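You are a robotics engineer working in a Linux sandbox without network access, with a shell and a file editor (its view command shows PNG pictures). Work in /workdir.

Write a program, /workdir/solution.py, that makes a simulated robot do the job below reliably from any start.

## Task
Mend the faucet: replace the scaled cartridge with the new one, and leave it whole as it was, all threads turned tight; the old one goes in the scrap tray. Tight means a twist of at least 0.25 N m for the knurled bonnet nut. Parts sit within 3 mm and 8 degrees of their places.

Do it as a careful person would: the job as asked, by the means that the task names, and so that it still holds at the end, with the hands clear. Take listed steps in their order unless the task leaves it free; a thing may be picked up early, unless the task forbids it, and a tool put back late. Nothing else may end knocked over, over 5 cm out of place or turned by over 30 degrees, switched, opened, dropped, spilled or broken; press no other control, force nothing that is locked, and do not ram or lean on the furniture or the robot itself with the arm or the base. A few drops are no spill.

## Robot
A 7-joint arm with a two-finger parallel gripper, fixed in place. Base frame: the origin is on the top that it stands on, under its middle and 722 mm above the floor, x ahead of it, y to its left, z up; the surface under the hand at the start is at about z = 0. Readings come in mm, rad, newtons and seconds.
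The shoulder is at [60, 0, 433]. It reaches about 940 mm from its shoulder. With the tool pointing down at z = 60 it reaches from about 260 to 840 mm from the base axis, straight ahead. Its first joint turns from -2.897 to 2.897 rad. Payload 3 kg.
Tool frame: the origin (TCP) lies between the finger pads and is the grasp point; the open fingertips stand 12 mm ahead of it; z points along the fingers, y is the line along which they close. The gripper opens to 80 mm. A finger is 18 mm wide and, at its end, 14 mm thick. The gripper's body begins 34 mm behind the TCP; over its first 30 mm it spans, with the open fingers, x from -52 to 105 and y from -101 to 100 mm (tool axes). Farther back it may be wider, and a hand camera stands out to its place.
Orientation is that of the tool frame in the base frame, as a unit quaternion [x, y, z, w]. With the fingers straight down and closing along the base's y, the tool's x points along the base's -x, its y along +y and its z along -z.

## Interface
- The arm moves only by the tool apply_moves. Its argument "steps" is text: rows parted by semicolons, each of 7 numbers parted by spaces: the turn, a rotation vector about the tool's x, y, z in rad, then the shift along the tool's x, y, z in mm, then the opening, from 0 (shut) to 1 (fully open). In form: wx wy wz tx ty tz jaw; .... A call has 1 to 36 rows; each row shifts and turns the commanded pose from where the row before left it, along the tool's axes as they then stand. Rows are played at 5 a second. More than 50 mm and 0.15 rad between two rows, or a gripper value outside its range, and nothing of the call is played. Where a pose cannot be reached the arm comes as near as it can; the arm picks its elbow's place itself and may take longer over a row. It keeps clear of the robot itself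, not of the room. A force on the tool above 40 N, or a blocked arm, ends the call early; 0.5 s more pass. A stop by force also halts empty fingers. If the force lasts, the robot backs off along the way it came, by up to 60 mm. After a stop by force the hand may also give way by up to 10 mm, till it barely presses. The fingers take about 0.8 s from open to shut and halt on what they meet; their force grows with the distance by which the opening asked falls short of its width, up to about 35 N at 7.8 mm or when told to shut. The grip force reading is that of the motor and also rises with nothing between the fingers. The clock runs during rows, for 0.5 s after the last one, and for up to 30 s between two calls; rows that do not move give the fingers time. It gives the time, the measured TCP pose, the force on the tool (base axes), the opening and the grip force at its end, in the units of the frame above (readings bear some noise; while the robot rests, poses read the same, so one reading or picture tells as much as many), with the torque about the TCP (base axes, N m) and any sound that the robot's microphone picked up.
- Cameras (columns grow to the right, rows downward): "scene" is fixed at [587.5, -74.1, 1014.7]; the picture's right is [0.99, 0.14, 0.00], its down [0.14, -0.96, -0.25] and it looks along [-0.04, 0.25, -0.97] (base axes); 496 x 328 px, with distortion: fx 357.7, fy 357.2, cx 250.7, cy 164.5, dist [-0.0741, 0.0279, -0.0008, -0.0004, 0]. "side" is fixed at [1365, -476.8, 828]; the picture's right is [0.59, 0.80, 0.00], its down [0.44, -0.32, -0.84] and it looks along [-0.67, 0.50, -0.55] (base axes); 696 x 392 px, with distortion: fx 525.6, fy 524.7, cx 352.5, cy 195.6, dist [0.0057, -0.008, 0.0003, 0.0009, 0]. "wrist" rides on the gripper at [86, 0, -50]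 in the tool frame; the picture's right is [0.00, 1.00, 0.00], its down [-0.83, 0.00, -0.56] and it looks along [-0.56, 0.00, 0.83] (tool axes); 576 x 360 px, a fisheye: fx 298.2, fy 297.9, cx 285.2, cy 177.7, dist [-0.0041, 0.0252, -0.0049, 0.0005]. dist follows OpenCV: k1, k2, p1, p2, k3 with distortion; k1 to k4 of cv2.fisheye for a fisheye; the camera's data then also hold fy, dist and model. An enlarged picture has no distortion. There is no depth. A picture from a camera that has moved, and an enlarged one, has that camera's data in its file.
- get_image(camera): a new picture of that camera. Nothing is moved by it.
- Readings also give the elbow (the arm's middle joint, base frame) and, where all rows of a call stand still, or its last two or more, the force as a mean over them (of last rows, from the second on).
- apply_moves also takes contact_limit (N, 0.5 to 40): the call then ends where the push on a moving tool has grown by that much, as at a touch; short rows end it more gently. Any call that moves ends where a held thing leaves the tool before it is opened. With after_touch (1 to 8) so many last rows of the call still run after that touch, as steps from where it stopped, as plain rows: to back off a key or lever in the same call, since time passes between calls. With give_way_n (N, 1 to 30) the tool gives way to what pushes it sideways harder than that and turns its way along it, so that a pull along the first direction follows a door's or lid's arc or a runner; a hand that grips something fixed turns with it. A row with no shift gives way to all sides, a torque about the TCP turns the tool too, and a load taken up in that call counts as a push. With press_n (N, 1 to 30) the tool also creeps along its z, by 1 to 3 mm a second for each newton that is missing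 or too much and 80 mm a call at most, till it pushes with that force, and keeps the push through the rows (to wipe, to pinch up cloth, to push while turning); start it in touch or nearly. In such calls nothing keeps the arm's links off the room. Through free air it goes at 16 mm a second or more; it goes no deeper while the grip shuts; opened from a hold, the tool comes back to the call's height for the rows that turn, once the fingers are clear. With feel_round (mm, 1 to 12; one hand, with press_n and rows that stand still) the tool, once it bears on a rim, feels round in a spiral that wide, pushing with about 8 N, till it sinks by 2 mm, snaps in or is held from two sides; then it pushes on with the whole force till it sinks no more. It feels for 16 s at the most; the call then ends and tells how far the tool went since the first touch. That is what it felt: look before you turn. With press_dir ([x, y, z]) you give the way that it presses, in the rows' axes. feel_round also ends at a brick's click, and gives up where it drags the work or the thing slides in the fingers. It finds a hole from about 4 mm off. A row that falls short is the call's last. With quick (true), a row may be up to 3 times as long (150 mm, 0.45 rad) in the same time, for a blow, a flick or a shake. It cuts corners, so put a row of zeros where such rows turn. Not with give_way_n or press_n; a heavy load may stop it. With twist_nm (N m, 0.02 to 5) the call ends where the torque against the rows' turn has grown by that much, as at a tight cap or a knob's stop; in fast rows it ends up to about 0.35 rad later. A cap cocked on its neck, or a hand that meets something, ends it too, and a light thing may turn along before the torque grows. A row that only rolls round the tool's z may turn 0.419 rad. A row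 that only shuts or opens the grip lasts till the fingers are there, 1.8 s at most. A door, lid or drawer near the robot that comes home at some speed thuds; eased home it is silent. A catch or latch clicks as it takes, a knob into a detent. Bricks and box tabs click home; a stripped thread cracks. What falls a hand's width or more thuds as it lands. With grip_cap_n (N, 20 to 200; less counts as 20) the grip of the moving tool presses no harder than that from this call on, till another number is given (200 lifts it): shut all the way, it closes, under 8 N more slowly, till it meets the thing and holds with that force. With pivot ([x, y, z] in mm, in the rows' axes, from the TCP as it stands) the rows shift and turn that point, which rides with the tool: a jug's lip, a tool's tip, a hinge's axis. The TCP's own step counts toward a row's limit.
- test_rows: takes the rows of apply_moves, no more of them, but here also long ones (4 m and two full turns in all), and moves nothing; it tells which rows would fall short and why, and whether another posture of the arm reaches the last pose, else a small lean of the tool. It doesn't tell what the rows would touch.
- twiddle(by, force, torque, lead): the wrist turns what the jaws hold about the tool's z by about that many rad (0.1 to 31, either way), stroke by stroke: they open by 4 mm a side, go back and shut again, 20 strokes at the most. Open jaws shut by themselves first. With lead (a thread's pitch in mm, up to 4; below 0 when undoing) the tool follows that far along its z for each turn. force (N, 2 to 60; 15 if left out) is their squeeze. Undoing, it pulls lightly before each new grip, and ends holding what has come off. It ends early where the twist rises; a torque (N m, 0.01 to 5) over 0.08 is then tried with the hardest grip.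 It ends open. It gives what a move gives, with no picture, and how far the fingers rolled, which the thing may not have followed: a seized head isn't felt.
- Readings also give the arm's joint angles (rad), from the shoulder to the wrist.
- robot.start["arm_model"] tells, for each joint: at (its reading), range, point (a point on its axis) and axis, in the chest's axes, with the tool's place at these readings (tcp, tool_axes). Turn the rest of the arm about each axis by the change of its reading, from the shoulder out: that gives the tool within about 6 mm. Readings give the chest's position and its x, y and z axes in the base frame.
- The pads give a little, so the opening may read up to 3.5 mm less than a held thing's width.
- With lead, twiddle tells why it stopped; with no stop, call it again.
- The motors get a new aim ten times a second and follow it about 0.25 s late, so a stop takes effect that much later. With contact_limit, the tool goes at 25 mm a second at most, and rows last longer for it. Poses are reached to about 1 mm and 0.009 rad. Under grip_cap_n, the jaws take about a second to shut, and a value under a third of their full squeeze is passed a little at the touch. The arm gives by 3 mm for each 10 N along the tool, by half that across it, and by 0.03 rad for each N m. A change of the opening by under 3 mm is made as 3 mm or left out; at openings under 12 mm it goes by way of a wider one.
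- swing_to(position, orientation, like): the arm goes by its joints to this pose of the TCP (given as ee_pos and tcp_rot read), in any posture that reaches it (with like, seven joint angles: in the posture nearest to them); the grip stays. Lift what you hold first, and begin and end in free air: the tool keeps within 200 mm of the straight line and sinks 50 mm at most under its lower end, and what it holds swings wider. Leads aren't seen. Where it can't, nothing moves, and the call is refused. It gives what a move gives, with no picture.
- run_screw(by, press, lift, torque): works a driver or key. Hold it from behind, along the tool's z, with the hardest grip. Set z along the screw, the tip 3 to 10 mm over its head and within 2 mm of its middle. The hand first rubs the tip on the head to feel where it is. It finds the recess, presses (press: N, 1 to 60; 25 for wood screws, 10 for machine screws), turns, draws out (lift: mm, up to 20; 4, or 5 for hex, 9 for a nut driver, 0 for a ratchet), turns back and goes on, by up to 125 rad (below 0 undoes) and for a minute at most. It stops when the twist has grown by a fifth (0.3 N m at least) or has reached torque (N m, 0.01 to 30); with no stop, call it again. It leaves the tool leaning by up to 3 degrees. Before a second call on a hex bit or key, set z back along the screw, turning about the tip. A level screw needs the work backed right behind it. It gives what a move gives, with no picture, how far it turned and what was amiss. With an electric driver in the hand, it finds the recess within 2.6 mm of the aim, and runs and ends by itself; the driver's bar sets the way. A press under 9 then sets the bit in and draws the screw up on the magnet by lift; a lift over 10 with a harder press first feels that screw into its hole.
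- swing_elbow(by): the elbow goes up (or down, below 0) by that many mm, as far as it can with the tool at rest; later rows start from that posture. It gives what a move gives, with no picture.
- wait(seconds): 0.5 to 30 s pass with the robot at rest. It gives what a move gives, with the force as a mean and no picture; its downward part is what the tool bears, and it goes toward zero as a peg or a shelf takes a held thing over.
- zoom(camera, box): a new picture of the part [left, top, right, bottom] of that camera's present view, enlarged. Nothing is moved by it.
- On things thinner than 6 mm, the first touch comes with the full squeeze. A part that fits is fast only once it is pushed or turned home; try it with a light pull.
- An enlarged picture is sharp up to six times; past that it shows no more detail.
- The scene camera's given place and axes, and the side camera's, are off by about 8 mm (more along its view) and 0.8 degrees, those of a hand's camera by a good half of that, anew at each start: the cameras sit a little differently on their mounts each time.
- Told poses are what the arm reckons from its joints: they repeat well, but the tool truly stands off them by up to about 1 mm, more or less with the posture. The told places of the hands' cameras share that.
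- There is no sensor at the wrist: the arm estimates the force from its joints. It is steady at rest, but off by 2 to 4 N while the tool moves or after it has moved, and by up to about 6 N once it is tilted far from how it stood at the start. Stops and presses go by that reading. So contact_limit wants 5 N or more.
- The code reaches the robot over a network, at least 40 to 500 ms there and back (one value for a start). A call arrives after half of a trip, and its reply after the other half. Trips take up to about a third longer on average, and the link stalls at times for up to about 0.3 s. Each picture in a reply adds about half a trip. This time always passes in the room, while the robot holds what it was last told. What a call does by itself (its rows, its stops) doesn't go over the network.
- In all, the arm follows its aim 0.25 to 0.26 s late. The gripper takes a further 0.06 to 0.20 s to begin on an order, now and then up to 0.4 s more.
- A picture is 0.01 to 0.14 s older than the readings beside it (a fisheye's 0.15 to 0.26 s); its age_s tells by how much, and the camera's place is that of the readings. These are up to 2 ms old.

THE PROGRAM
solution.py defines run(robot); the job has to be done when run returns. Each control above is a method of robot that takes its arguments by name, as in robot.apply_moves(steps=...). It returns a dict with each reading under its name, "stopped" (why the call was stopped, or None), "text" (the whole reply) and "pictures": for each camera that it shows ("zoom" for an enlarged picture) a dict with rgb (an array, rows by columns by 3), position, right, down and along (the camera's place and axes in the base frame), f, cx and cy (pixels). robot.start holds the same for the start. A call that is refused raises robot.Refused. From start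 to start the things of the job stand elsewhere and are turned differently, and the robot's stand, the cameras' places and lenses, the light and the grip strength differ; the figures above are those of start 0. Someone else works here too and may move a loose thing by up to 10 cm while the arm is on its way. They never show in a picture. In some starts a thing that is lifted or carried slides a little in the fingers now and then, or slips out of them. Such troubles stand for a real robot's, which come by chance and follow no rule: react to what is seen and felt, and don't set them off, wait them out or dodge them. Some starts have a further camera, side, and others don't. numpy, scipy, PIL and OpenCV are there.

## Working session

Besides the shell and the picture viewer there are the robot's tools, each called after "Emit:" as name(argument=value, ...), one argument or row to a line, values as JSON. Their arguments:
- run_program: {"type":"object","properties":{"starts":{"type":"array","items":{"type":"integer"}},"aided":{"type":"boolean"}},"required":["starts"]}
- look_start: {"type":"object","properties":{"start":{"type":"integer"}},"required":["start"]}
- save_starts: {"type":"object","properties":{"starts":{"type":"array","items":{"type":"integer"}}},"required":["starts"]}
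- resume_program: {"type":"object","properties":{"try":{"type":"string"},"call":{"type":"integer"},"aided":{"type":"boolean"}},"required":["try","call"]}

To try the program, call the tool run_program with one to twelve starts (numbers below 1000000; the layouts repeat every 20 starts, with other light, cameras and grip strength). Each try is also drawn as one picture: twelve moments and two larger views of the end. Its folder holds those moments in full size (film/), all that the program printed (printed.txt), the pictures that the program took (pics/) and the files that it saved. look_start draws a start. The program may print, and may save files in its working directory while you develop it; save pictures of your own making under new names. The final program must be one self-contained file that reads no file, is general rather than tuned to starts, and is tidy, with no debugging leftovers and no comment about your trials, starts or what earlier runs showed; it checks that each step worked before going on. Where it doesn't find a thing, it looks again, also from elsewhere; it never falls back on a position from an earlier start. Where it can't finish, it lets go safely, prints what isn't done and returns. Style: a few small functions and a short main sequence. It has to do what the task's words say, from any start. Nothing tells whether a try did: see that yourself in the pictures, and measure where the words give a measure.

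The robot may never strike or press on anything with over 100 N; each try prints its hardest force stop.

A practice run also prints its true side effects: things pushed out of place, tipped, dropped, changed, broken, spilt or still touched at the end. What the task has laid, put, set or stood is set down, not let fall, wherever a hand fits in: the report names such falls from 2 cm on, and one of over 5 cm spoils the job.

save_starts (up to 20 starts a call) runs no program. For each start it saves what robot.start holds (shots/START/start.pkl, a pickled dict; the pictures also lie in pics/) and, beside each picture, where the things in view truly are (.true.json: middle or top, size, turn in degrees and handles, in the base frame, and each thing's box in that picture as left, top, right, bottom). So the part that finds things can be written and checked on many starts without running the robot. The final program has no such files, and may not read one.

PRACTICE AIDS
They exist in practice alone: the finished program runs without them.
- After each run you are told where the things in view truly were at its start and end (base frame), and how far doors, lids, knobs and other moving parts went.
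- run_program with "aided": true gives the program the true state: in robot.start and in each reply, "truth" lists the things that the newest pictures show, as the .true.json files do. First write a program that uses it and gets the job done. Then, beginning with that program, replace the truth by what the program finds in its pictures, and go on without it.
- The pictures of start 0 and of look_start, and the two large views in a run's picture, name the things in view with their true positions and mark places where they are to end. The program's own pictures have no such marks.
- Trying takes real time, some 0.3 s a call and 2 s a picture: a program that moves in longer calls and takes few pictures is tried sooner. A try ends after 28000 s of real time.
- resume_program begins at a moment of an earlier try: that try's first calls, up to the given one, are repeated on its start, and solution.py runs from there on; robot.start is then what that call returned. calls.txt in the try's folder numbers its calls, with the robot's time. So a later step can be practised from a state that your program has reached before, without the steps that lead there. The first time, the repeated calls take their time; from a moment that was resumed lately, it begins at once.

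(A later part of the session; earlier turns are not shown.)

```bash
cd /workdir; sed -n 1,450p solution.py
```

```text
"""Replaces the cartridge of a mixer faucet.

Lengths are in mm; poses are 4x4 matrices in the base frame. The faucet and its parts have their own z
along their axis, with the spout, the handle and the lug toward their own -y. Everything is found by
laying its shape on the edges and colours of a picture, and the same shapes keep the hand clear.
"""
from contextlib import suppress
from functools import lru_cache
from itertools import product

import cv2
import numpy as np
from numpy.linalg import inv, norm
from scipy.optimize import least_squares
from scipy.spatial import ConvexHull
from scipy.spatial.transform import Rotation

UP = np.array([0.0, 0.0, 1.0])
TWELFTHS = np.arange(12) * np.pi / 6


class Trouble(Exception):
    """The job cannot go on."""


class Mishap(Trouble):
    """Something went wrong that another go at the step may put right."""


class Clinging(Mishap):
    """A part has come along with the opened fingers."""


# ---------------------------------------------------------------- poses

def pose(place=(0, 0, 0), yaw=0.0, turn=(0, 0, 0)):
    """The rotation vector `turn`, then `yaw` about z, then the shift."""
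    c, s, T = np.cos(yaw), np.sin(yaw), np.eye(4)
    T[:3, :3] = np.array([[c, -s, 0], [s, c, 0], [0, 0, 1]]) @ cv2.Rodrigues(np.array(turn, float))[0]
    T[:3, 3] = place
    return T


def hand_pose(place, heading, lean=0.0):
    """Fingers down, the camera's side toward `heading`; `lean` tips the fingers that way too."""
    return pose(place, heading, (np.pi, 0, 0)) @ pose(turn=(0, lean, 0))


def raised(T, dz):
    return pose(dz * UP) @ T


def nudged(T, x):
    return T @ pose(x[:3], turn=x[3:])


def carry(T, points):
    return np.asarray(points) @ T[:3, :3].T + T[:3, 3]


def rotvec(T):
    return Rotation.from_matrix(T[:3, :3]).as_rotvec()


def heading_of(T):
    return np.arctan2(T[1, 1], T[0, 1]) + np.pi / 2


def yaw_of(T):
    return np.arctan2(T[1, 0] - T[0, 1], T[0, 0] + T[1, 1])


def tilt_of(T):
    return np.arccos(np.clip(T[2, 2], -1, 1))


def wrap(angle):
    return (angle + np.pi) % (2 * np.pi) - np.pi


def grid(centre, radius, step):
    """Points on the bench within `radius` of a centre."""
    x, y = np.mgrid[-radius:radius + 1:step, -radius:radius + 1:step].reshape(2, -1)
    return np.c_[x + centre[0], y + centre[1], 0 * x][np.hypot(x, y) <= radius].astype(float)


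# ---------------------------------------------------------------- shapes

WOOD, BROWN, BRASS, RED, BLUE, GREY, ANY = range(7)
# log(red / green) and log(green / blue) of each colour, less those of the bench
HUES = np.array([(0, 0), (0.13, 0.04), (0.12, 0.65), (0.6, -0.15), (-0.38, -0.6), (-0.14, -0.24)], np.float32)


class Solid:
    """A convex body: its face planes, and points along its edges with the two faces that meet there."""

    def __init__(self, corners, colour=ANY, spacing=2.5):
        hull = ConvexHull(corners)
        self.corners, self.middle = hull.points, hull.points.mean(0)
        self.planes = np.unique(hull.equations.round(5), axis=0)
        face, corner = np.nonzero(hull.neighbors > np.arange(len(hull.neighbors))[:, None])
        normals = hull.equations[np.c_[face, hull.neighbors[face, corner]], :3]
        start, end = (hull.points[hull.simplices[face, (corner + k) % 3]] for k in (1, 2))
        bend, length = (normals[:, 0] * normals[:, 1]).sum(1), norm(end - start, axis=1)
        count = np.where(bend < 0.9999, np.round(length / spacing + 0.4), 0).astype(int)
        edge = np.repeat(np.arange(len(count)), count)
        share = np.concatenate([(np.arange(n) + 0.5) / max(n, 1) for n in count])
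        self.points = start[edge] + share[:, None] * (end - start)[edge]
        self.tangents, self.normals = ((end - start) / length[:, None])[edge], normals[edge]
        self.sharp, self.colours = bend[edge] < 0.6, np.full(len(edge), colour)
        self.inner = self.points + 0.25 * (self.middle - self.points)

    def hides(self, points, eye):
        here, there = (p @ self.planes[:, :3].T + self.planes[:, 3] + 0.02 for p in (points, eye))
        crossing = here / np.where(here == there, 1e-9, here - there)
        enter = np.where(here > there, crossing, 0).max(1)
        return np.maximum(enter, 0) < np.where(here > there, 1, np.where(here > 0, 0, crossing)).min(1)


class Shape:
    """Solids that make one rigid thing; the first is its bulk. A hollow one is hard and opaque only at its walls.
    `tint` is the share of it that should show its own colours: little for chrome, which mirrors the bench."""

    def __init__(self, *solids, walls=None, tint=0.7):
        self.solids, self.middle, self.tint = walls or solids, solids[0].middle, tint
        for key in ("corners", "points", "tangents", "normals", "sharp", "colours", "inner"):
            setattr(self, key, np.concatenate([getattr(solid, key) for solid in solids]))
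        self.radius = norm(self.corners - self.middle, axis=1).max()
        cloud = np.r_[self.corners, self.points]
        self.cloud = cloud[np.unique(cloud // 6, axis=0, return_index=True)[1]]

    def outline(self, eye):
        """Indices of the edge points that show as a contour or a sharp edge from `eye`."""
        facing = np.einsum("nkd,nd->nk", self.normals, eye - self.points) > 0
        drawn = np.flatnonzero((facing[:, 0] != facing[:, 1]) | (facing[:, 0] & self.sharp))
        return drawn[~self.hides(self.points[drawn], eye)]

    def hides(self, points, eye):
        return np.any([solid.hides(points, eye) for solid in self.solids], axis=0)

    def gap(self, points):
        """How far each point is outside the shape, at least."""
        return np.min([(points @ s.planes[:, :3].T + s.planes[:, 3]).max(-1) for s in self.solids], axis=0)


def box(x, y, z, *look):
    return Solid(list(product(x, y, z)), *look)


def lathe(profile, *look, sides=36, at=(0, 0)):
    """A turned body from (radius, height) pairs."""
    angles = (np.arange(sides) + 0.5) * 2 * np.pi / sides
    return Solid([(at[0] + r * np.cos(a), at[1] + r * np.sin(a), z) for r, z in profile for a in angles], *look)


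def disc(radius, z, at=(0, 0), colour=ANY):
    """A round mark or mouth on a face."""
    return lathe([(radius, z - 0.05), (radius, z + 0.05)], colour, sides=12 if radius < 5 else 32, at=at)


def clearance(one, here, other, there):
    """The gap between two shapes at their poses, at least."""
    T = inv(there) @ here
    rough = other.gap(carry(T, one.middle)) - one.radius
    return rough if rough > 30 else min(other.gap(carry(T, one.cloud)).min(), one.gap(carry(inv(T), other.cloud)).min())


def cartridge(colour):
    return Shape(lathe([(17.25, 0.3), (17.25, 32.2)], colour), lathe([(11.9, 32.2), (11.9, 44.4), (10.7, 45.6)], colour),
                 box((-4.5, 4.5), (-4.5, 4.5), (45.6, 63.6), GREY, 1.5), box((-3, 3), (-20, -17), (19, 32), RED, 1.5))


@lru_cache
def fingers(opening):
    return Shape(*[Solid([(x * half, side * (opening / 2 + y), z) for x in (-1, 1) for half, thick, z
                          in ((9, 14, 12), (9, 16, -8), (10.5, 27, -33)) for y in (0, thick)], ANY, 4) for side in (-1, 1)])


NUT = Shape(lathe([(27, 0), (27, 19)], BRASS, sides=12), disc(12.6, 19), disc(20.9, 0))
LEVER = Shape(lathe([(21.8, 0), (21.8, 25.5), (21.1, 27), (19.3, 27.7)]),
              Solid([(x, y, z - dz) for x in (-8.6, 8.6) for y, z in ((-19, 26), (-85.5, 35)) for dz in (0, 8)], GREY),
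              disc(2.75, 27.8, (-5, -6), RED), disc(2.75, 27.8, (5, -6), BLUE), tint=0.35)
FAUCET = Shape(box((-84, 84), (-114, 54), (0, 13), GREY, 5), lathe([(29.8, 13), (29.8, 18)]),
               lathe([(25.9, 18), (25.9, 82)]), box((-14.2, 14.2), (-102.6, -22), (45, 60.3)),
               lathe([(20.7, 82), (20.7, 94)], BRASS), disc(17.9, 94),
               *[disc(4, 14.5, at) for at in product((-70, 70), (-100, 40))])
LEDGES = [Shape(FAUCET.solids[k]) for k in (0, 2, 3)]       # plate, body and spout
CARTRIDGE_SEAT, NUT_SEAT, LEVER_SEAT = 65.7, 83.0, 111.0    # heights on the faucet
WHOLE = Shape(*FAUCET.solids, lathe([(26.6, NUT_SEAT), (26.6, NUT_SEAT + 19)], BRASS),
              *[Solid(solid.corners + LEVER_SEAT * UP, solid.colours[0]) for solid in LEVER.solids])
TRAY = Shape(Solid([(x * (56 + r * np.cos(a)), y * (41 + r * np.sin(a)), z) for x, y in product((-1, 1), repeat=2)
                    for a in TWELFTHS[:4] for r, z in ((6.5, 0), (8, 28))], RED, 4),
             walls=[box((-59, 59), (-44, 44), (0, 4))] + [box((-60, 60), (44 * s, 47 * s), (1, 28)) for s in (-1, 1)]
             + [box((59 * s, 62 * s), (-45, 45), (1, 28)) for s in (-1, 1)])
LEAFLET = Shape(Solid([(x, y, z) for x in (-210, 210) for y, z in ((-96, 0), (40, 265), (96, 0))], GREY, 10))
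CARTON = Shape(box((-40, 40), (-30, 30), (0, 50), BLUE, 5))
WALL = Shape(box((-900, 900), (455, 555), (0, 1200), ANY, 300))     # behind the faucet, in its frame
STAND = Shape(box((-150, 150), (-145, 190), (0, 100), ANY, 10))
HAND = Shape(Solid([(x * half, y, z) for x in (-1, 1) for y in (-101, 101) for half, z in ((23, -34), (32, -100))], ANY, 6),
             box((60, 105), (-17, 17), (-80, -36), ANY, 6), box((28, 70), (-10, 10), (-100, -55), ANY, 6),
             box((-53, -28), (-21, 21), (-90, -42), ANY, 6), lathe([(58, -100), (58, -260)], ANY, 12, sides=12))


# ---------------------------------------------------------------- pictures

def hues(rgb):
    log = np.log(cv2.GaussianBlur(rgb.astype(np.float32), (0, 0), 0.8) + 6)
    return log[..., :2] - log[..., 1:]


def bench_hue(rgb):
    """The hue of the wood in this camera's colours."""
    hue = hues(rgb).reshape(-1, 2)
    middle = np.array([0.16, 0.32])
    for width in (0.14, 0.08, 0.06):
        middle = np.median(np.vstack([hue[norm(hue - middle, axis=1) < width], middle]), axis=0)
    return middle


def sample(image, pixels):
    """The image at the nearest pixels."""
    u, v = (np.clip(pixels[..., k] + 0.5, 0, image.shape[1 - k] - 1).astype(int) for k in (0, 1))
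    return image[v, u]


class Picture:
    """A camera picture with the means to project points of the base frame into it."""

    def __init__(self, data, bench, mount=np.eye(4)):
        self.data, self.told, self.screens = data, np.eye(4), []
        self.told[:3] = np.column_stack([data[key] for key in ("right", "down", "along", "position")])
        self.pose = self.told @ mount
        self.tone = np.sqrt(data["rgb"].astype(np.float32) + 8)
        self.colours = norm((hues(data["rgb"]) - bench)[..., None, :] - HUES, axis=-1).argmin(-1)

    def project(self, points, camera=None):
        d, camera = self.data, self.pose if camera is None else camera
        local = (points - camera[:3, 3]) @ camera[:3, :3]
        flat = local[..., :2] / np.maximum(local[..., 2:], 1e-3)
        if "model" in d:
            r = np.hypot(flat[..., :1], flat[..., 1:]) + 1e-9
            if d["model"] == "fisheye":
                flat = flat * np.arctan(r) * np.polyval([*d["dist"][::-1], 1], np.arctan(r) ** 2) / r
            else:
                flat = flat * np.polyval([d["dist"][1], d["dist"][0], 1], np.minimum(r, 1.1) ** 2)
        return flat * (d["f"], d.get("fy", d["f"])) + (d["cx"], d["cy"])

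    def shows(self, pixels, margin=3):
        return ((pixels >= margin) & (pixels < np.array(self.tone.shape[1::-1]) - margin)).all(-1)

    def scale(self, point):
        """Pixels for each millimetre at a point."""
        return self.data["f"] / norm(point - self.pose[:3, 3])

    def hidden(self, points, screens):
        hidden = ~self.shows(self.project(points))
        for shape, T in screens:
            hidden[~hidden] = shape.hides(carry(inv(T), points[~hidden]), carry(inv(T), self.pose[:3, 3]))
        return hidden

    def outline(self, shape, T, screens=()):
        """A shape's outline: indices of its points in sight, their pixels, the normals there, the share in sight."""
        drawn = shape.outline(carry(inv(T), self.pose[:3, 3]))
        seen = drawn if screens is None else drawn[~self.hidden(carry(T, shape.points[drawn]), screens)]
        pixels = self.project(carry(T, shape.points[seen]))
        along = self.project(carry(T, shape.points[seen] + 0.1 * shape.tangents[seen])) - pixels
        normals = along[:, ::-1] * (1, -1) / (norm(along, axis=1, keepdims=True) + 1e-9)
        return seen, pixels, normals, len(seen) / max(len(drawn), 1)

    def agrees(self, shape, T, seen, shifts=0):
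        """Whether the shape's own colour shows just inside each of some points of its outline."""
        return sample(self.colours, self.project(carry(T, shape.inner[seen]) + shifts)) == shape.colours[seen]

    def coloured(self, shape, T, seen, shifts=0):
        """How well the shape's own colours show (0 to 1)."""
        seen = seen[shape.colours[seen] != ANY]
        return np.minimum(1, 0.1 + (self.agrees(shape, T, seen, shifts).sum(-1) + 0.5) / (len(seen) + 1) / shape.tint)

    def nearest_edges(self, pixels, normals, reach):
        """How far along each normal (px) there is an edge within `reach`, and how clear it is (0 to 1)."""
        step = max(reach / 8, 0.5)
        across, along = np.arange(-10, 11) * step, np.arange(-2, 3) * max(step, 1.2)
        spots = (pixels[:, None, None] + across[:, None, None] * normals[:, None, None]
                 + along[:, None] * (normals[:, ::-1] * (1, -1))[:, None, None])
        tone = cv2.remap(self.tone, spots.reshape(len(pixels), -1, 2).astype(np.float32), None, cv2.INTER_LINEAR,
                         borderMode=cv2.BORDER_REPLICATE).reshape(*spots.shape[:3], 3).mean(2)
        jump = norm(tone[:, 2:] - tone[:, :-2], axis=2) / min(step, 1.5)
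        before, here, after = jump[:, :-2], jump[:, 1:-1], jump[:, 2:]
        clear = np.where((here >= before) & (here >= after), here ** 2 / (here ** 2 + 0.6 ** 2), 0)
        best = np.arange(len(pixels)), np.argmax(clear * np.exp(-(across[2:-2] / (8 * step)) ** 2), axis=1)
        shift = 0.5 * (after - before)[best] / np.maximum((2 * here - before - after)[best], 1e-6)
        return across[2:-2][best[1]] + step * np.clip(shift, -0.5, 0.5), clear[best]

    def edge_maps(self, zoom):
        """For eight directions of its normal, how clear an edge lies by each pixel of the picture shrunk by `zoom`."""
        tone = cv2.GaussianBlur(cv2.resize(self.tone, None, fx=zoom, fy=zoom, interpolation=cv2.INTER_AREA), (0, 0), 0.6)
        slope = cv2.Sobel(tone, -1, 1, 0) / 4 + 1j * cv2.Sobel(tone, -1, 0, 1) / 4
        twice = (slope ** 2).sum(2)
        clear = np.abs(twice) / (np.abs(twice) + 1.0)
        maps = [clear * np.cos(np.angle(twice) / 2 - k * np.pi / 8) ** 12 for k in range(8)]
        return np.dstack([cv2.blur(cv2.dilate(m.astype(np.float32), np.ones((3, 3))), (2, 2)) for m in maps])

    def match(self, shape, T, shifts, zoom, maps):
        """How well the colours and the edge maps show a shape's outline at each of some shifts from a pose."""
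        seen, _, normals, _ = self.outline(shape, T, None)
        few = slice(None, None, len(seen) // 60 + 1)
        scores = self.coloured(shape, T, seen[::len(seen) // 25 + 1], shifts)
        near = scores > 0.7 * scores.max()
        pixels = self.project(carry(T, shape.points[seen[few]]) + shifts[near])
        ways = np.round(np.arctan2(normals[few, 1], normals[few, 0]) * 8 / np.pi).astype(int) % 8
        u, v = (np.clip((pixels[..., k] + 0.5) * zoom, 0, maps.shape[1 - k] - 1).astype(int) for k in (0, 1))
        scores[near] *= (maps[v, u, ways] * self.shows(pixels)).mean(1)
        return scores * near


def fit(shape, start, views, spread, reach, fine):
    """The pose within about `spread` of `start` (in its own axes) that lays a shape on the edges in some views
    (picture, screens), and how well they bear it out (0 to 1)."""
    x, steps, prior = np.zeros(6), np.array([0.1] * 3 + [0.002] * 3), 1 / np.square(spread)
    fine = max(fine, 0.8 / max(picture.scale(start[:3, 3]) for picture, _ in views))
    for reach in [*np.geomspace(max(reach, 2 * fine), 1.3 * fine, 5), 1.3 * fine]:
        T, slopes, misses, clears, looks = nudged(start, x), [], [], [], []
        for picture, screens in views:
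            seen, pixels, normals, share = picture.outline(shape, T, screens)
            if len(seen) < 15:
                return start, 0.0
            scale = picture.scale(T[:3, 3])
            miss, clear = picture.nearest_edges(pixels, normals, reach * scale)
            moved = np.array([picture.project(carry(nudged(start, x + d), shape.points[seen])) for d in np.diag(steps)])
            slopes.append(((moved - pixels) * normals).sum(2).T / steps / scale)
            misses.append(miss / scale)
            clears.append(clear)
            looks.append(min(1, share / 0.5) * picture.coloured(shape, T, seen))
        J, miss, clear, change = np.concatenate(slopes), np.concatenate(misses), np.concatenate(clears), np.zeros(6)
        for _ in range(5):
            w = clear / (1 + ((miss - J @ change) / (0.35 * reach)) ** 2) ** 2 / (0.5 + reach / 2) ** 2
            change = np.linalg.solve((J.T * w) @ J + np.diag(prior), (J.T * w) @ miss - prior * x)
        x = x + change
    borne = [look * np.mean(clear * np.exp(-((miss - J @ change) / fine) ** 2))
             for look, clear, miss, J in zip(looks, clears, misses, slopes)]
    return nudged(start, x), (np.mean(borne) + min(borne)) / 2


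def search(shape, attitudes, places, views, step, count=8):
    """The poses, from attitudes set on places, whose outlines some views (picture, screens) together show best."""
    middles, colour, likely, found = places + shape.middle[2] * UP, shape.colours[shape.colours != ANY][0], True, []
    for picture, screens in views:
        size = int(shape.radius * np.median([picture.scale(m) for m in middles[::50]]) / 2) + 1
        share = sample(cv2.blur(np.float32(picture.colours == colour), (size, size)), picture.project(middles))
        likely = likely & (share > 0.3 * shape.tint) & ~picture.hidden(middles, screens)
    places = places[likely]
    tiles = np.unique((places - middles.min(0) * (1, 1, 0)) // 300, axis=0, return_inverse=True)[1].ravel()
    for tile in (places[tiles == k] for k in np.unique(tiles)):
        centre = tile.mean(0)
        zooms = [(picture, min(1, 2 / step / picture.scale(centre))) for picture, _ in views]
        maps, shifts = [(picture, zoom, picture.edge_maps(zoom)) for picture, zoom in zooms], (tile - centre)[:, None]
        for T in (pose(centre) @ attitude for attitude in attitudes):
            scores = np.prod([picture.match(shape, T, shifts, zoom, edges) for picture, zoom, edges in maps], axis=0)
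            found.append((scores.max(), pose(shifts[scores.argmax(), 0]) @ T))
    poses = []
    for _, T in sorted(found, key=lambda entry: -entry[0]):
        apart = (norm(carry(T, shape.cloud) - carry(other, shape.cloud), axis=1).max() for other in poses)
        if len(poses) < count and all(distance > 4 * step for distance in apart):
            poses.append(T)
    return poses


# ---------------------------------------------------------------- the arm

WRIST = (0, 0, -207)                        # in the tool's axes
STEEP = -0.85                               # a tool whose z points down less than this counts as leaning far


def between(start, goal, step, roll=None):
    """Poses along the straight line, no more than a row apart; `roll` is the turn about the vertical."""
    roll = wrap(heading_of(goal) - heading_of(start)) if roll is None else roll
    rest, shift = rotvec(inv(pose(yaw=roll) @ start) @ goal), (goal - start)[:3, 3]
    count = int(np.ceil(max(norm(shift) / step, (abs(roll) + norm(rest)) / 0.14) - 1e-6))
    return [pose(start[:3, 3] + s * shift, s * roll, rotvec(start)) @ pose(turn=s * rest)
            for s in np.linspace(0, 1, count + 1)]


class Arm:
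    """Moves the tool to absolute poses and keeps the newest readings."""

    def __init__(self, robot):
        self.robot, self.opening, self.sounds = robot, 80.0, ""
        self.model = {key: np.array(value, float) for key, value in robot.start["arm_model"].items()}
        self.chest = np.array(robot.start["chest position"])
        self.shoulder = self.chest + self.model["point"][0]
        self.read(robot.start)
        self.aim = self.tool

    def read(self, reply):
        self.reply, self.joints = reply, np.array(reply["joint angles"])
        self.sounds += "".join(line for line in reply["text"].splitlines() if line.startswith("heard"))
        self.tool = pose(reply["ee_pos"], turn=Rotation.from_quat(reply["tcp_rot"]).as_rotvec())

    def azimuth(self, T):
        return np.arctan2(*(T[:2, 3] - self.shoulder[:2])[::-1])

    def winding(self, T):
        """About how far the last joint is from the middle of its range at a tool pose."""
        return wrap(self.azimuth(T) + np.pi - heading_of(T) - self.model["range"][6].mean())

    def solve(self, T, margin=0.12):
        """Elbow-up joint angles for a tool pose, or None if it is out of comfortable reach."""
        m, (low, high) = self.model, self.model["range"].T
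        q = np.array([self.azimuth(T), 0.5, 0, 2.0, 0, 0.6, m["range"][6].mean() + self.winding(T)])
        ease = np.array([1, 1, 0.4, 1, 1, 1, 1])
        for _ in range(20):
            turns = Rotation.from_rotvec(m["axis"] * (q - m["at"])[:, None]).as_matrix()
            R, t, axes, points = np.eye(3), self.chest, [], []
            for turn, axis, point in zip(turns, m["axis"], m["point"]):
                axes.append(R @ axis)
                points.append(R @ point + t)
                R, t = R @ turn, t + R @ (point - turn @ point)
            tcp = R @ m["tcp"] + t
            error = np.r_[(T[:3, 3] - tcp) / 300, rotvec(T[:3, :3] @ m["tool_axes"] @ R.T)]
            if np.abs(error).max() < 0.003:
                awkward = T[2, 2] > STEEP and (q[5] < 0.35 or abs(q[4]) > 1.5 or abs(self.winding(T)) > 2.5)
                return None if awkward or abs(q[2]) > 0.9 else q
            J = np.c_[np.cross(axes, tcp - points) / 300, axes].T * ease
            step = ease * (J.T @ np.linalg.solve(J @ J.T + 0.002 * np.eye(6), error))
            q = np.clip(q + step / max(1, np.abs(step).max() / 0.5), low + margin, high - margin)
        return None

    def forearm(self, T):
        """Points in the wrist and the forearm at a tool pose, as low as they may lie."""
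        wrist = carry(T, WRIST)
        inward = np.cross(T[:3, 2], np.cross(self.shoulder - wrist, T[:3, 2]))
        wrist = wrist + 88 * inward / norm(inward)
        return np.linspace(wrist, self.shoulder + 150 * UP, 9)[:4]

    def way(self, goal, step, far_round=False):
        """Poses from the aim to a goal: upright in between, round the shoulder, and rolling as the last joint allows."""
        q = self.joints
        wound = q[6] + q[4] * np.cos(q[5]) - self.model["range"][6].mean()
        wound += wrap(self.winding(self.aim) - wound)
        roll = wrap(self.azimuth(goal) - self.azimuth(self.aim)) + wound - self.winding(goal)
        roll -= far_round * np.sign(roll) * 2 * np.pi
        start, end = (hand_pose(T[:3, 3], heading_of(T)) if T[2, 2] > STEEP else T for T in (self.aim, goal))
        way = between(self.aim, start, step)[:-1] + between(start, end, step, roll) + between(end, goal, step)[1:]
        outs = [(carry(T, WRIST) - self.shoulder) * (1, 1, 0) for T in way]
        least = min(norm(outs[0]), norm(outs[-1]), 400)
        return [pose(out * max(0, least / norm(out) - 1)) @ T for out, T in zip(outs, way)]

    def rows(self, way):
        moves = (inv(a) @ b for a, b in zip(way, way[1:]))
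        return ";".join(" ".join(f"{v:.5f}" for v in (*rotvec(d), *d[:3, 3], self.opening / 80)) for d in moves)
```

```bash
cd /workdir; sed -n 451,880p solution.py
```

```text
    def reaches(self, way):
        """Whether the arm could follow a way from its present posture."""
        return "fall short" not in self.robot.test_rows(steps=self.rows(way[::len(way) // 35 + 1] + way[-1:]))["text"]

    def follow(self, way, still=0, **options):
        """Plays the rows that lead along a way; returns why they were stopped, if they were."""
        way, self.aim = way + way[-1:] * still, way[-1]
        for first in range(0, len(way) - 1, 36):
            self.read(self.robot.apply_moves(steps=self.rows(way[first:first + 37]), **options))
            if self.reply["stopped"] or "out of reach" in self.reply["text"]:
                self.aim = self.tool
                return self.reply["stopped"] or "out of reach"
        return None

    def swing(self, goal):
        """Goes to a pose by the joints, into an untwisted posture; returns whether it did."""
        posture, orientation = self.solve(goal), Rotation.from_matrix(goal[:3, :3]).as_quat()
        try:
            self.read(self.robot.swing_to(position=goal[:3, 3].tolist(), orientation=orientation.tolist(),
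                                          like=list(self.joints if posture is None else posture)))
        except self.robot.Refused:
            return False
        self.aim = self.tool if self.reply["stopped"] else goal
        return not self.reply["stopped"]

    def raise_elbow(self):
        """Swings the elbow back up once it has strayed to one side."""
        out, elbow = carry(self.tool, WRIST) - self.shoulder, self.reply["elbow"] - self.shoulder
        if abs(np.cross(out, elbow)[2]) > 70 * norm(out[:2]):
            self.read(self.robot.swing_elbow(by=200))

    def settle(self):
        """Takes out what the servo left of the way to the aim."""
        for _ in range(2):
            error = inv(self.tool) @ self.aim
            if norm(error[:3, 3]) > 0.4 or norm(rotvec(error)) > 0.006:
                self.follow(between(self.tool, self.aim, 35), still=1)

    def grip(self, opening):
        self.opening = opening
        self.follow([self.aim], still=2)
        return self.reply["width"]


# ---------------------------------------------------------------- the bench and the things on it

MARGIN = 15                                 # kept from everything on the way
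ALOFT = 345                                 # above this the hand may swing freely
HOVER = 40                                  # above a grip, where the hand takes its last look
SIGHT = np.array([-0.44, 0.0, 0.9])         # the camera's best line of sight, past the fingers (tool axes)
SURE = 0.4                                  # a fit that is borne out this well is believed
UPRIGHT, UPSIDE_DOWN, ON_SIDE = (0, 0, 0), (0, np.pi, 0), (0, np.pi / 2, 0)

# Where a part may be gripped, best first: a frame in it, its width along that frame's y, and in how many
# directions round that frame's z it is as wide.
ENDWISE, CROSSWISE = (np.pi / 2, 0, 0), (0, 0, np.pi / 2)
LEVER_GRIPS = [(pose(z * UP), 44, 24) for z in (9, 5, 2)] + [
    (pose(14 * UP, turn=ENDWISE), 28, 2),
    (pose((0, -45, 25), turn=CROSSWISE), 17, 2), (pose((0, -45, 25), turn=ENDWISE), 9, 2)]
NUT_GRIPS = [(pose(9.5 * UP), 52, 12)] + [
    (pose(yaw=yaw) @ pose((17, 0, 9.5), turn=ENDWISE), 19, 2) for yaw in TWELFTHS[::3]]
CARTRIDGE_GRIPS = [(pose(z * UP), width, 12) for z, width in ((40, 23.5), (18, 34.5), (43, 23.5), (9, 34.5))] + [
    (pose(32 * UP, turn=ENDWISE), 63, 2)]


def grounded(shape, T, place):
    """A shape turned as by T, its middle over a place and its lowest point on it."""
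    return pose(place - carry(T, shape.middle) * (1, 1, 0) - carry(T, shape.corners)[:, 2].min() * UP) @ T


def topples(shape, T):
    """Whether a shape that is let go at a slant tips further over rather than toward upright."""
    corners, slant = carry(T, shape.corners), T[:2, 2]
    overhang = carry(T, shape.cloud.mean(0)) - corners[corners[:, 2].argmin()]
    return norm(slant) > 0.25 and overhang[:2] @ slant > -1.5 * norm(slant)


def best(*fits):
    """Of some fits (pose, quality), the one that is borne out best."""
    return max(fits, key=lambda entry: entry[1])


class Thing:
    """A shape, how it may rest and be gripped, and where it was last seen."""

    def __init__(self, name, shape, step, rests=(UPRIGHT,), grips=(), slack=0.0, fine=0.6, sure=SURE):
        self.name, self.shape, self.step, self.grips = name, shape, step, grips
        self.slack, self.fine, self.sure = slack, fine, sure
        yaws = np.linspace(0, 2 * np.pi, int(2.5 * shape.radius / step) + 6, endpoint=False)
        self.attitudes = [grounded(shape, pose(yaw=yaw, turn=rest), np.zeros(3)) for rest in rests for yaw in yaws]
        self.pose, self.known = np.eye(4), False

    def at(self, T):
        self.pose, self.known = T, True

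    def middle(self):
        return carry(self.pose, self.shape.middle)

    def local(self, points):
        return carry(inv(self.pose), points)

    def gap(self, points):
        return self.shape.gap(self.local(points))


class Shop:
    """Knows what stands where, looks for things, and moves the hand between them."""

    def __init__(self, robot):
        self.robot, self.arm = robot, Arm(robot)
        self.bench = {camera: bench_hue(data["rgb"]) for camera, data in robot.start["pictures"].items()}
        self.wrist = Picture(robot.start["pictures"]["wrist"], self.bench["wrist"])
        self.lens, self.mount = inv(self.arm.tool) @ self.wrist.told, np.eye(4)
        self.stand, self.wall = Thing("robot's stand", STAND, 99, slack=10), Thing("wall", WALL, 999)
        self.faucet = Thing("faucet", FAUCET, 9)
        self.leaflet = Thing("leaflet", LEAFLET, 15, slack=6, fine=3)
        self.carton = Thing("carton", CARTON, 6, slack=8, fine=2)
        self.tray = Thing("scrap tray", TRAY, 6, slack=2, fine=1.5, sure=0.68)
        self.lever = Thing("lever", LEVER, 3.5, (UPRIGHT, UPSIDE_DOWN, ON_SIDE, (0, -np.pi / 2, 0)), LEVER_GRIPS, sure=0.5)
        self.nut = Thing("bonnet nut", NUT, 3, (UPRIGHT, UPSIDE_DOWN, ON_SIDE), NUT_GRIPS, sure=0.5)
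        self.old, self.new = (Thing(name, cartridge(colour), 3, (UPRIGHT, ON_SIDE), CARTRIDGE_GRIPS, sure=0.5)
                              for name, colour in (("scaled cartridge", BROWN), ("new cartridge", BLUE)))
        self.things = [self.stand, self.wall, self.leaflet, self.carton, self.tray, self.faucet,
                       self.lever, self.nut, self.old, self.new]
        self.stand.at(np.eye(4))
        self.overviews, self.balked, self.held, self.hold, self.width = [], [], None, np.eye(4), 0.0

    def others(self, *but):
        return [thing for thing in self.things if thing.known and thing not in (*but, self.held)]

    # moving

    def room(self, T, opening, *but, loaded=False):
        """The least gap between the hand at T (and what it holds) and the bench or the known things."""
        bodies = [(HAND, T), (fingers(opening), T)] + [(self.held.shape, T @ inv(self.hold)) for _ in range(loaded)]
        gaps = [carry(at, shape.corners)[:, 2].min() for shape, at in bodies]
        for thing in self.others(*but) if min(gaps) > 0 else ():
            gaps.append(thing.gap(self.arm.forearm(T)).min() - 70)
            gaps += [clearance(*body, thing.shape, thing.pose) - thing.slack for body in bodies]
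        return min(gaps)

    def follow(self, way, **options):
        """Follows a way and checks the grip after it; returns why it was stopped, if it was."""
        stopped = self.arm.follow(way, **options)
        if self.held and (abs(self.arm.reply["width"] - self.width) > 4 or "left the tool" in (stopped or "")):
            raise Mishap(f"the {self.held.name} slipped in the fingers")
        return stopped

    def move(self, goal, step=20, **options):
        return self.follow(between(self.arm.aim, goal, step), **options)

    def route(self, goal, far_round):
        """The lowest way to a pose that keeps clear; the hand changes its lean only well up, where the wrist is bent."""
        way, loaded = self.arm.way(goal, 25, far_round), bool(self.held)
        opening = self.width if loaded else self.arm.opening
        floor = 170 if norm((goal - self.arm.aim)[:3, 2]) > 0.4 else 0

        def clear_height(T):
            heights = np.arange(max(T[2, 3], floor), 450, 8)
            return next((z for z in heights if self.room(raised(T, z - T[2, 3]), opening, loaded=loaded) > MARGIN), T[2, 3])

        needed = np.array([clear_height(T) for T in way])
        lifted = np.where(needed > [T[2, 3] for T in way], needed, 0)
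        needed = np.max([needed, np.r_[0, lifted[:-1]], np.r_[lifted[1:], 0]], axis=0)
        heights = np.minimum(np.maximum.accumulate(needed), np.maximum.accumulate(needed[::-1])[::-1])
        stops = [way[0]] + [raised(T, z - T[2, 3]) for T, z in zip(way, heights)] + [goal]
        return way[:1] + [T for a, b in zip(stops, stops[1:]) if not np.allclose(a, b) for T in between(a, b, 30)[1:]]

    def travel(self, goal):
        """Goes to a pose along a route or else, with an empty hand, by a swing high up."""
        if not self.held and min(self.arm.aim[2, 3], goal[2, 3]) > ALOFT and self.arm.swing(goal):
            return
        route = next(filter(self.arm.reaches, (self.route(goal, far_round) for far_round in (False, True))), None)
        if route:
            self.follow(route, still=1)
        elif not self.held:
            self.move(raised(self.arm.aim, max(0, ALOFT - self.arm.aim[2, 3])))
            if self.arm.swing(raised(goal, max(0, ALOFT - goal[2, 3]))):
                self.move(goal, still=1)
        if norm((self.arm.tool - goal)[:3, 3]) > 6 or norm(rotvec(inv(goal) @ self.arm.tool)) > 0.05:
            self.arm.aim = self.arm.tool
            raise self.balk(goal, "the arm did not get where it should")
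        self.arm.raise_elbow()

    def balk(self, T, why):
        """A mishap at a pose of the hand, which is not to be tried again in this step."""
        self.balked.append(T)
        return Mishap(why)

    # looking

    def snap(self, point=None, size=0):
        """A picture from the hand: its whole view, or what lies within `size` of a point, enlarged."""
        if point is None:
            data = self.robot.get_image(camera="wrist")["pictures"]["wrist"]
        else:
            camera, extent = self.arm.tool @ self.lens @ self.mount, np.array(self.wrist.tone.shape[1::-1])
            half = np.clip(self.wrist.data["f"] * size / norm(point - camera[:3, 3]), extent[0] / 12, extent[1] / 2)
            middle = np.clip(self.wrist.project(point, camera), half, extent - half)
            window = np.r_[middle - half, middle + half].astype(int).tolist()
            data = self.robot.zoom(camera="wrist", box=window)["pictures"]["zoom"]
        picture = Picture(data, self.bench["wrist"], self.mount)
        picture.screens = [(fingers(round(self.arm.reply["width"])), self.arm.tool)]
        if self.held:
            picture.screens.append((self.held.shape, self.arm.tool @ inv(self.hold)))
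        return picture

    def look(self, point, distance, windings=(), size=None, lean=0.0, at=None):
        """Takes a picture of a point from a distance, with the last joint near one of `windings` or left as it is."""
        self.arm.opening, windings, views = 80.0, windings or [self.arm.winding(self.arm.aim)], []
        for heading, tip, back in product(TWELFTHS, (0, -0.2, 0.2, -0.45, 0.45), (0, 40, 90, 160)):
            T = hand_pose(np.zeros(3), heading, lean + tip)
            T[:3, 3] = point - T[:3, :3] @ (self.lens[:3, 3] + (distance + back) * SIGHT)
            winding = self.arm.winding(T)
            views.append((np.abs(np.subtract(windings, winding)).min() + 0.02 * winding ** 4 + 2 * abs(tip) + back / 80, T))
        for _, T in sorted(views, key=lambda view: view[0]):
            eye = carry(T, self.lens[:3, 3])
            blocked = any(thing.shape.hides(thing.local([point]), thing.local(eye))[0] and thing.gap(point) > 3
                          for thing in self.others(at))
            if not blocked and self.arm.solve(T, 0.22) is not None and self.room(T, 80) > MARGIN:
                with suppress(Mishap):
                    self.travel(T)
                return self.snap(point if size else None, size)
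        return None

    def screens(self, thing, picture):
        """What may hide a thing in a picture."""
        in_hand = [(shape, T) for shape, T in picture.screens if shape is not thing.shape]
        return [(other.shape, other.pose) for other in self.others(thing)] + in_hand

    def refine(self, thing, starts, pictures, spread=(8, 8, 8, 0.2, 0.2, 0.3), reach=None):
        """The best fit of a thing from several starts, in those pictures that have it in sight."""
        fits, offered = [(thing.pose, 0.0)], [(picture, self.screens(thing, picture)) for picture in pictures]
        for start in starts:
            views = [(pic, screens) for pic, screens in offered if pic.outline(thing.shape, start, screens)[3] > 0.25]
            if views:
                T, quality = fit(thing.shape, start, views, spread, reach or 1.5 * thing.step, thing.fine)
                fits.append((T, quality * (1 if len(views) >= min(2, len(pictures)) else 0.8)))
        return best(*fits)

    def spot(self, thing, pictures, centre, radius):
        """Searches pictures for a thing round a centre: on the bench, or on the faucet's plate, spout or top."""
        places, spread = grid(centre, radius, thing.step), (15, 15, 3, 0.01, 0.01, 0.15)
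        if thing.grips and self.faucet.known:
            local, spread = self.faucet.local(places), (8, 8, 8, 0.2, 0.2, 0.3)
            plate, body, spout = (solid.gap(local + height * UP) for solid, height in zip(LEDGES, (5, 50, 50)))
            levels = ((0, plate > -10), (13, (plate < 0) & (body > 12)), (60, (spout < 0) & (body > 9)),
                      (85, body < 0), (105, body < 0))
            places = np.concatenate([places[there] + height * UP for height, there in levels])
        starts = [T for picture in pictures for T in
                  search(thing.shape, thing.attitudes, places, [(picture, self.screens(thing, picture))], thing.step)]
        return self.refine(thing, starts, pictures, spread)

    def puzzle_out(self, part, pictures, ray):
        """Searches two close pictures together for a part that leans or is caught, anywhere along a line of sight."""
        shape, middle = part.shape, part.middle()
        attitudes = [pose(shape.middle[2] * UP, yaw, (0, tilt, 0)) @ pose(yaw=spin) @ pose(-shape.middle)
                     for tilt in np.radians(np.arange(0, 181, 20)) for yaw in TWELFTHS[:12 if np.sin(tilt) > 0.1 else 1]
                     for spin in (np.radians(np.arange(0, 360, 15)) if part is self.lever else [0])]
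        places = np.concatenate([grid(middle + ray * (z - middle[2]) / ray[2], 28, 4) + (z - shape.middle[2]) * UP
                                 for z in range(10, 150, 4)])
        starts = search(shape, attitudes, places, [(picture, ()) for picture in pictures], 4, 16)
        return self.refine(part, starts, pictures)

    def spin_by_lug(self, part, T, pictures):
        """A cartridge's pose, turned about its axis to where the pictures show its red lug."""
        def redness(T):
            shape = part.shape
            outlines = [(picture, picture.outline(shape, T, self.screens(part, picture))[0]) for picture in pictures]
            return sum((picture.agrees(shape, T, seen[shape.colours[seen] == RED]) - 0.3).sum() for picture, seen in outlines)

        return max((T @ pose(yaw=spin) for spin in np.radians(np.arange(0, 360, 6))), key=redness)

    def inspect(self, thing):
        """Finds a thing near where it should be, in close pictures from two sides; returns them if it is there."""
        size, starts = thing.shape.radius + 25, [thing.pose]
        pictures = list(filter(None, [self.look(thing.middle(), 140 + 1.5 * size, (), size, at=thing)]))
        if thing.grips and not thing.known and norm((thing.pose - self.faucet.pose)[:2, 3]) < 80:
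            starts += [pose(carry(self.faucet.pose, z * UP), yaw_of(thing.pose)) for z in np.arange(CARTRIDGE_SEAT, 135, 5)]
        thing.known = False
        T, quality = self.refine(thing, starts, pictures)
        if quality < 0.65:
            T, quality = best((T, quality), self.spot(thing, pictures, thing.middle(), size))
            size += 30
        if quality < 0.7 * SURE:
            return None
        thing.at(T)
        across = [self.arm.winding(self.arm.aim) + turn for turn in (-1.6, 1.6)]
        ray = thing.middle() - pictures[0].pose[:3, 3]
        pictures += filter(None, [self.look(thing.middle(), 140 + 1.5 * size, across, size, at=thing)])
        starts += [pose(depth * ray / norm(ray)) @ T for depth in (0, -7, 7, -15, 15)]
        T, quality = self.refine(thing, starts, pictures)
        if quality < 0.58 and thing.grips:
            T, quality = best((T, quality), self.puzzle_out(thing, pictures, ray))
        if thing in (self.old, self.new):
            T = self.spin_by_lug(thing, T, pictures)
        T, quality = self.refine(thing, [T], pictures, reach=3)
        if tilt_of(T) < 0.15:
            level, borne = self.refine(thing, [pose(T[:3, 3], yaw_of(T))], pictures, (3, 3, 3, 0.002, 0.002, 0.1), 3)
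            T = level if borne > 0.9 * quality else T
        thing.pose, thing.known = T, quality > thing.sure
        return pictures if thing.known else None

    def locate(self, thing):
        """Finds a thing anew, near where it was or by searching the bench around; returns close pictures of it."""
        last = thing.pose
        if pictures := self.inspect(thing):
            return pictures
        for place in sorted(grid(last[:3, 3], 400, 200), key=lambda place: norm(place - last[:3, 3]))[:9]:
            views = list(filter(None, (self.look(place, 450, [winding], 200) for winding in (2.1, 0, -2.1))))
            thing.pose, quality = self.spot(thing, views, place, 200)
            if quality > 0.7 * SURE and (pictures := self.inspect(thing)):
                return pictures
        thing.pose = last
        raise Mishap(f"the {thing.name} is nowhere to be seen")

    def confirm(self, thing):
        """Checks from where the hand is that a thing still stands as it was found."""
        picture = self.snap(thing.middle(), thing.shape.radius + 15)
        T, quality = self.refine(thing, [thing.pose], [picture], (1, 1, 0.3, 0.005, 0.005, 0.02), 5)
        thing.pose, thing.known = T, quality > thing.sure - 0.12
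        if not thing.known:
            raise Mishap(f"the {thing.name} has been moved")

    # gripping

    def effort(self, T):
        return 0.5 * np.arccos(-T[2, 2].clip(-1, 1)) ** 2 + 0.02 * self.arm.winding(T) ** 4

    def access(self, T, opening, *but):
        """The least gap while the hand goes in to T along its fingers and comes straight up; below 0 where it cannot."""
        gap, hover = self.room(T, opening, *but), T @ pose(-HOVER * UP)
        if any(norm((T - B)[:2, 3]) < 45 and norm((T - B)[:3, :3]) < 0.35 for B in self.balked):
            return -1
        if gap < 1 or any(self.arm.solve(P) is None for P in (T, hover, raised(hover, HOVER))):
            return -1
        passing = (T @ pose(-HOVER / 2 * UP), hover, raised(T, HOVER / 2), raised(T, HOVER))
        return min(gap, *(self.room(P, opening, *but) for P in passing))

    def holds(self, part):
        """The ways to grip a part where it lies, easiest first: (effort, the hand in the part's frame, width, opening).
        The camera is best on the side of the handle or lug; pads that close square to the handle can catch on the lever."""
        level = np.arctan2(part.pose[2, 1], part.pose[2, 0]) if 0.5 < tilt_of(part.pose) < 2.6 else 0
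        ways = [(frame @ hand_pose(0 * UP, level * (count > 2) + k * 2 * np.pi / count, pitch), width, rank)
                for rank, (frame, width, count) in enumerate(part.grips)
                for k in range(count) for pitch in np.radians(np.arange(-170, 181, 10))]
        ways = [(0.1 * rank + 0.15 * (1 + G[1, 0]) + 0.5 * (part is self.lever and abs(G[0, 1]) > 0.99),
                 G, part.pose @ G, width) for G, width, rank in ways]
        ways = [(effort + self.effort(T) + abs(T[2, 1]), G, width) for effort, G, T, width in ways
                if T[2, 2] < -0.45 and abs(T[2, 1]) < 0.4]
        for effort, G, width in sorted(ways, key=lambda way: way[0]):
            for back, spare in product((6, 3, 9, 0) if G[2, 2] < -0.85 else (0, 3, 6, 9), (16, 7)):
                hold, opening = G @ pose(-back * UP), int(width + spare)
                if min(clearance(shape, hold, part.shape, np.eye(4)) for shape in (HAND, fingers(int(width) + 4))) > 0.7:
                    gap = self.access(part.pose @ hold, opening, part)
                    if gap > 1:
                        yield effort + 0.2 * (spare < 10) + 0.02 * max(0, 12 - gap), hold, width, opening
                        break

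    def plan(self, part, hold, width, goals):
        """The easiest of the goals that the hand can bring a part to with a hold: (effort, pose) or None."""
        ways = sorted(((effort + self.effort(T @ hold), T) for effort, T in goals(hold)), key=lambda way: way[0])
        return next(((effort, T) for effort, T in ways if self.access(T @ hold, round(width) + 14, part) > 1), None)

    def choose(self, part, goals):
        """The easiest way to grip a part and bring it to one of the goals: (goal, hold, width, opening) or None."""
        least, best = np.inf, None
        for effort, hold, width, opening in self.holds(part):
            if effort > least + 0.3:
                break
            way = self.plan(part, hold, width, goals)
            if way and effort + way[0] < least:
                least, best = effort + way[0], (way[1], hold, width, opening)
        return best

    def take(self, part, hold, width, opening):
        """Grips a part by a hold, after a last look at it."""
        self.arm.opening = opening
        self.travel(part.pose @ hold @ pose(-HOVER * UP))
        self.arm.settle()
        self.confirm(part)
        grip = part.pose @ hold
        self.move(grip @ pose((4 - HOVER) * UP), still=1)
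        if self.move(grip, 5, contact_limit=8) and norm((self.arm.tool - grip)[:3, 3]) > 5:
            self.move(grip @ pose(-HOVER * UP), 10)
            raise self.balk(grip, f"the hand met something on its way to the {part.name}")
        self.width = self.arm.grip(0)
        if abs(self.width - width) > 3.5:
            self.arm.grip(opening)
            self.move(grip @ pose(-HOVER * UP), 10)
            raise self.balk(grip, f"the grip on the {part.name} failed")
        self.held, self.hold = part, inv(part.pose) @ self.arm.tool

    def drag_out(self, part):
        """Slides a hemmed-in part toward open bench, under the shut fingertips."""
        middle, things = part.middle(), self.others(part)
        top = np.r_[middle[:2], carry(part.pose, part.shape.solids[0].corners)[:, 2].max()]
        presses = [hand_pose(top, heading, lean) @ pose(-12 * UP)
                   for heading in np.radians(np.arange(0, 360, 15)) for lean in (0, -0.25, 0.25, -0.5, 0.5)]
        presses = [T for T in sorted(presses, key=self.effort) if self.access(T, 0, part) > 1]
        shifts = [shift for shift in grid(0 * UP, 60, 15) if norm(shift) > 20 and all(
            clearance(part.shape, pose(share * shift + 2 * UP) @ part.pose, thing.shape, thing.pose) > 0
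            for thing in things for share in (0.5, 1))]
        shifts.sort(key=lambda shift: sum(1 / max(1, thing.gap(top + shift + 30 * UP)) for thing in things))
        for shift, T in product(shifts, presses):
            if all(self.access(pose(share * shift) @ T, 0, part) > 1 for share in (0.5, 1)):
                self.arm.opening = 0
                self.travel(raised(T, HOVER))
                self.move(raised(T, -6), 2.5, contact_limit=5)
                self.move(pose(shift) @ self.arm.aim, 3, press_n=6, press_dir=(-T[2, :3]).tolist())
                self.arm.aim = self.arm.tool
                self.move(raised(self.arm.aim, HOVER), 10)
                part.at(pose(shift) @ part.pose)
                return
        raise Mishap(f"the hand cannot get at the {part.name}")

    def resting(self, part, spots):
        """Goals that set a part on one of the spots (effort, place), as upright as the hand allows.
        On its side, the lever lies still only with its handle level."""
        def goals(hold):
            leans = wrap(np.arctan2(hold[2, 0], -hold[2, 2]) + np.radians(np.arange(0, 360, 5)))
            for lean in leans[np.abs(leans) < 1.2]:
                T = grounded(part.shape, hand_pose(0 * UP, 0, lean) @ inv(hold), 0 * UP)
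                askew = 3 * tilt_of(T) + 2 * topples(part.shape, T)
                askew += 4 * abs(T[2, 1]) * (part is self.lever and tilt_of(T) > 0.6)
                if carry(T @ hold, HAND.corners)[:, 2].min() > 1:
                    yield from ((effort + askew, pose(place, yaw) @ T) for effort, place in spots for yaw in TWELFTHS)
        return goals
```

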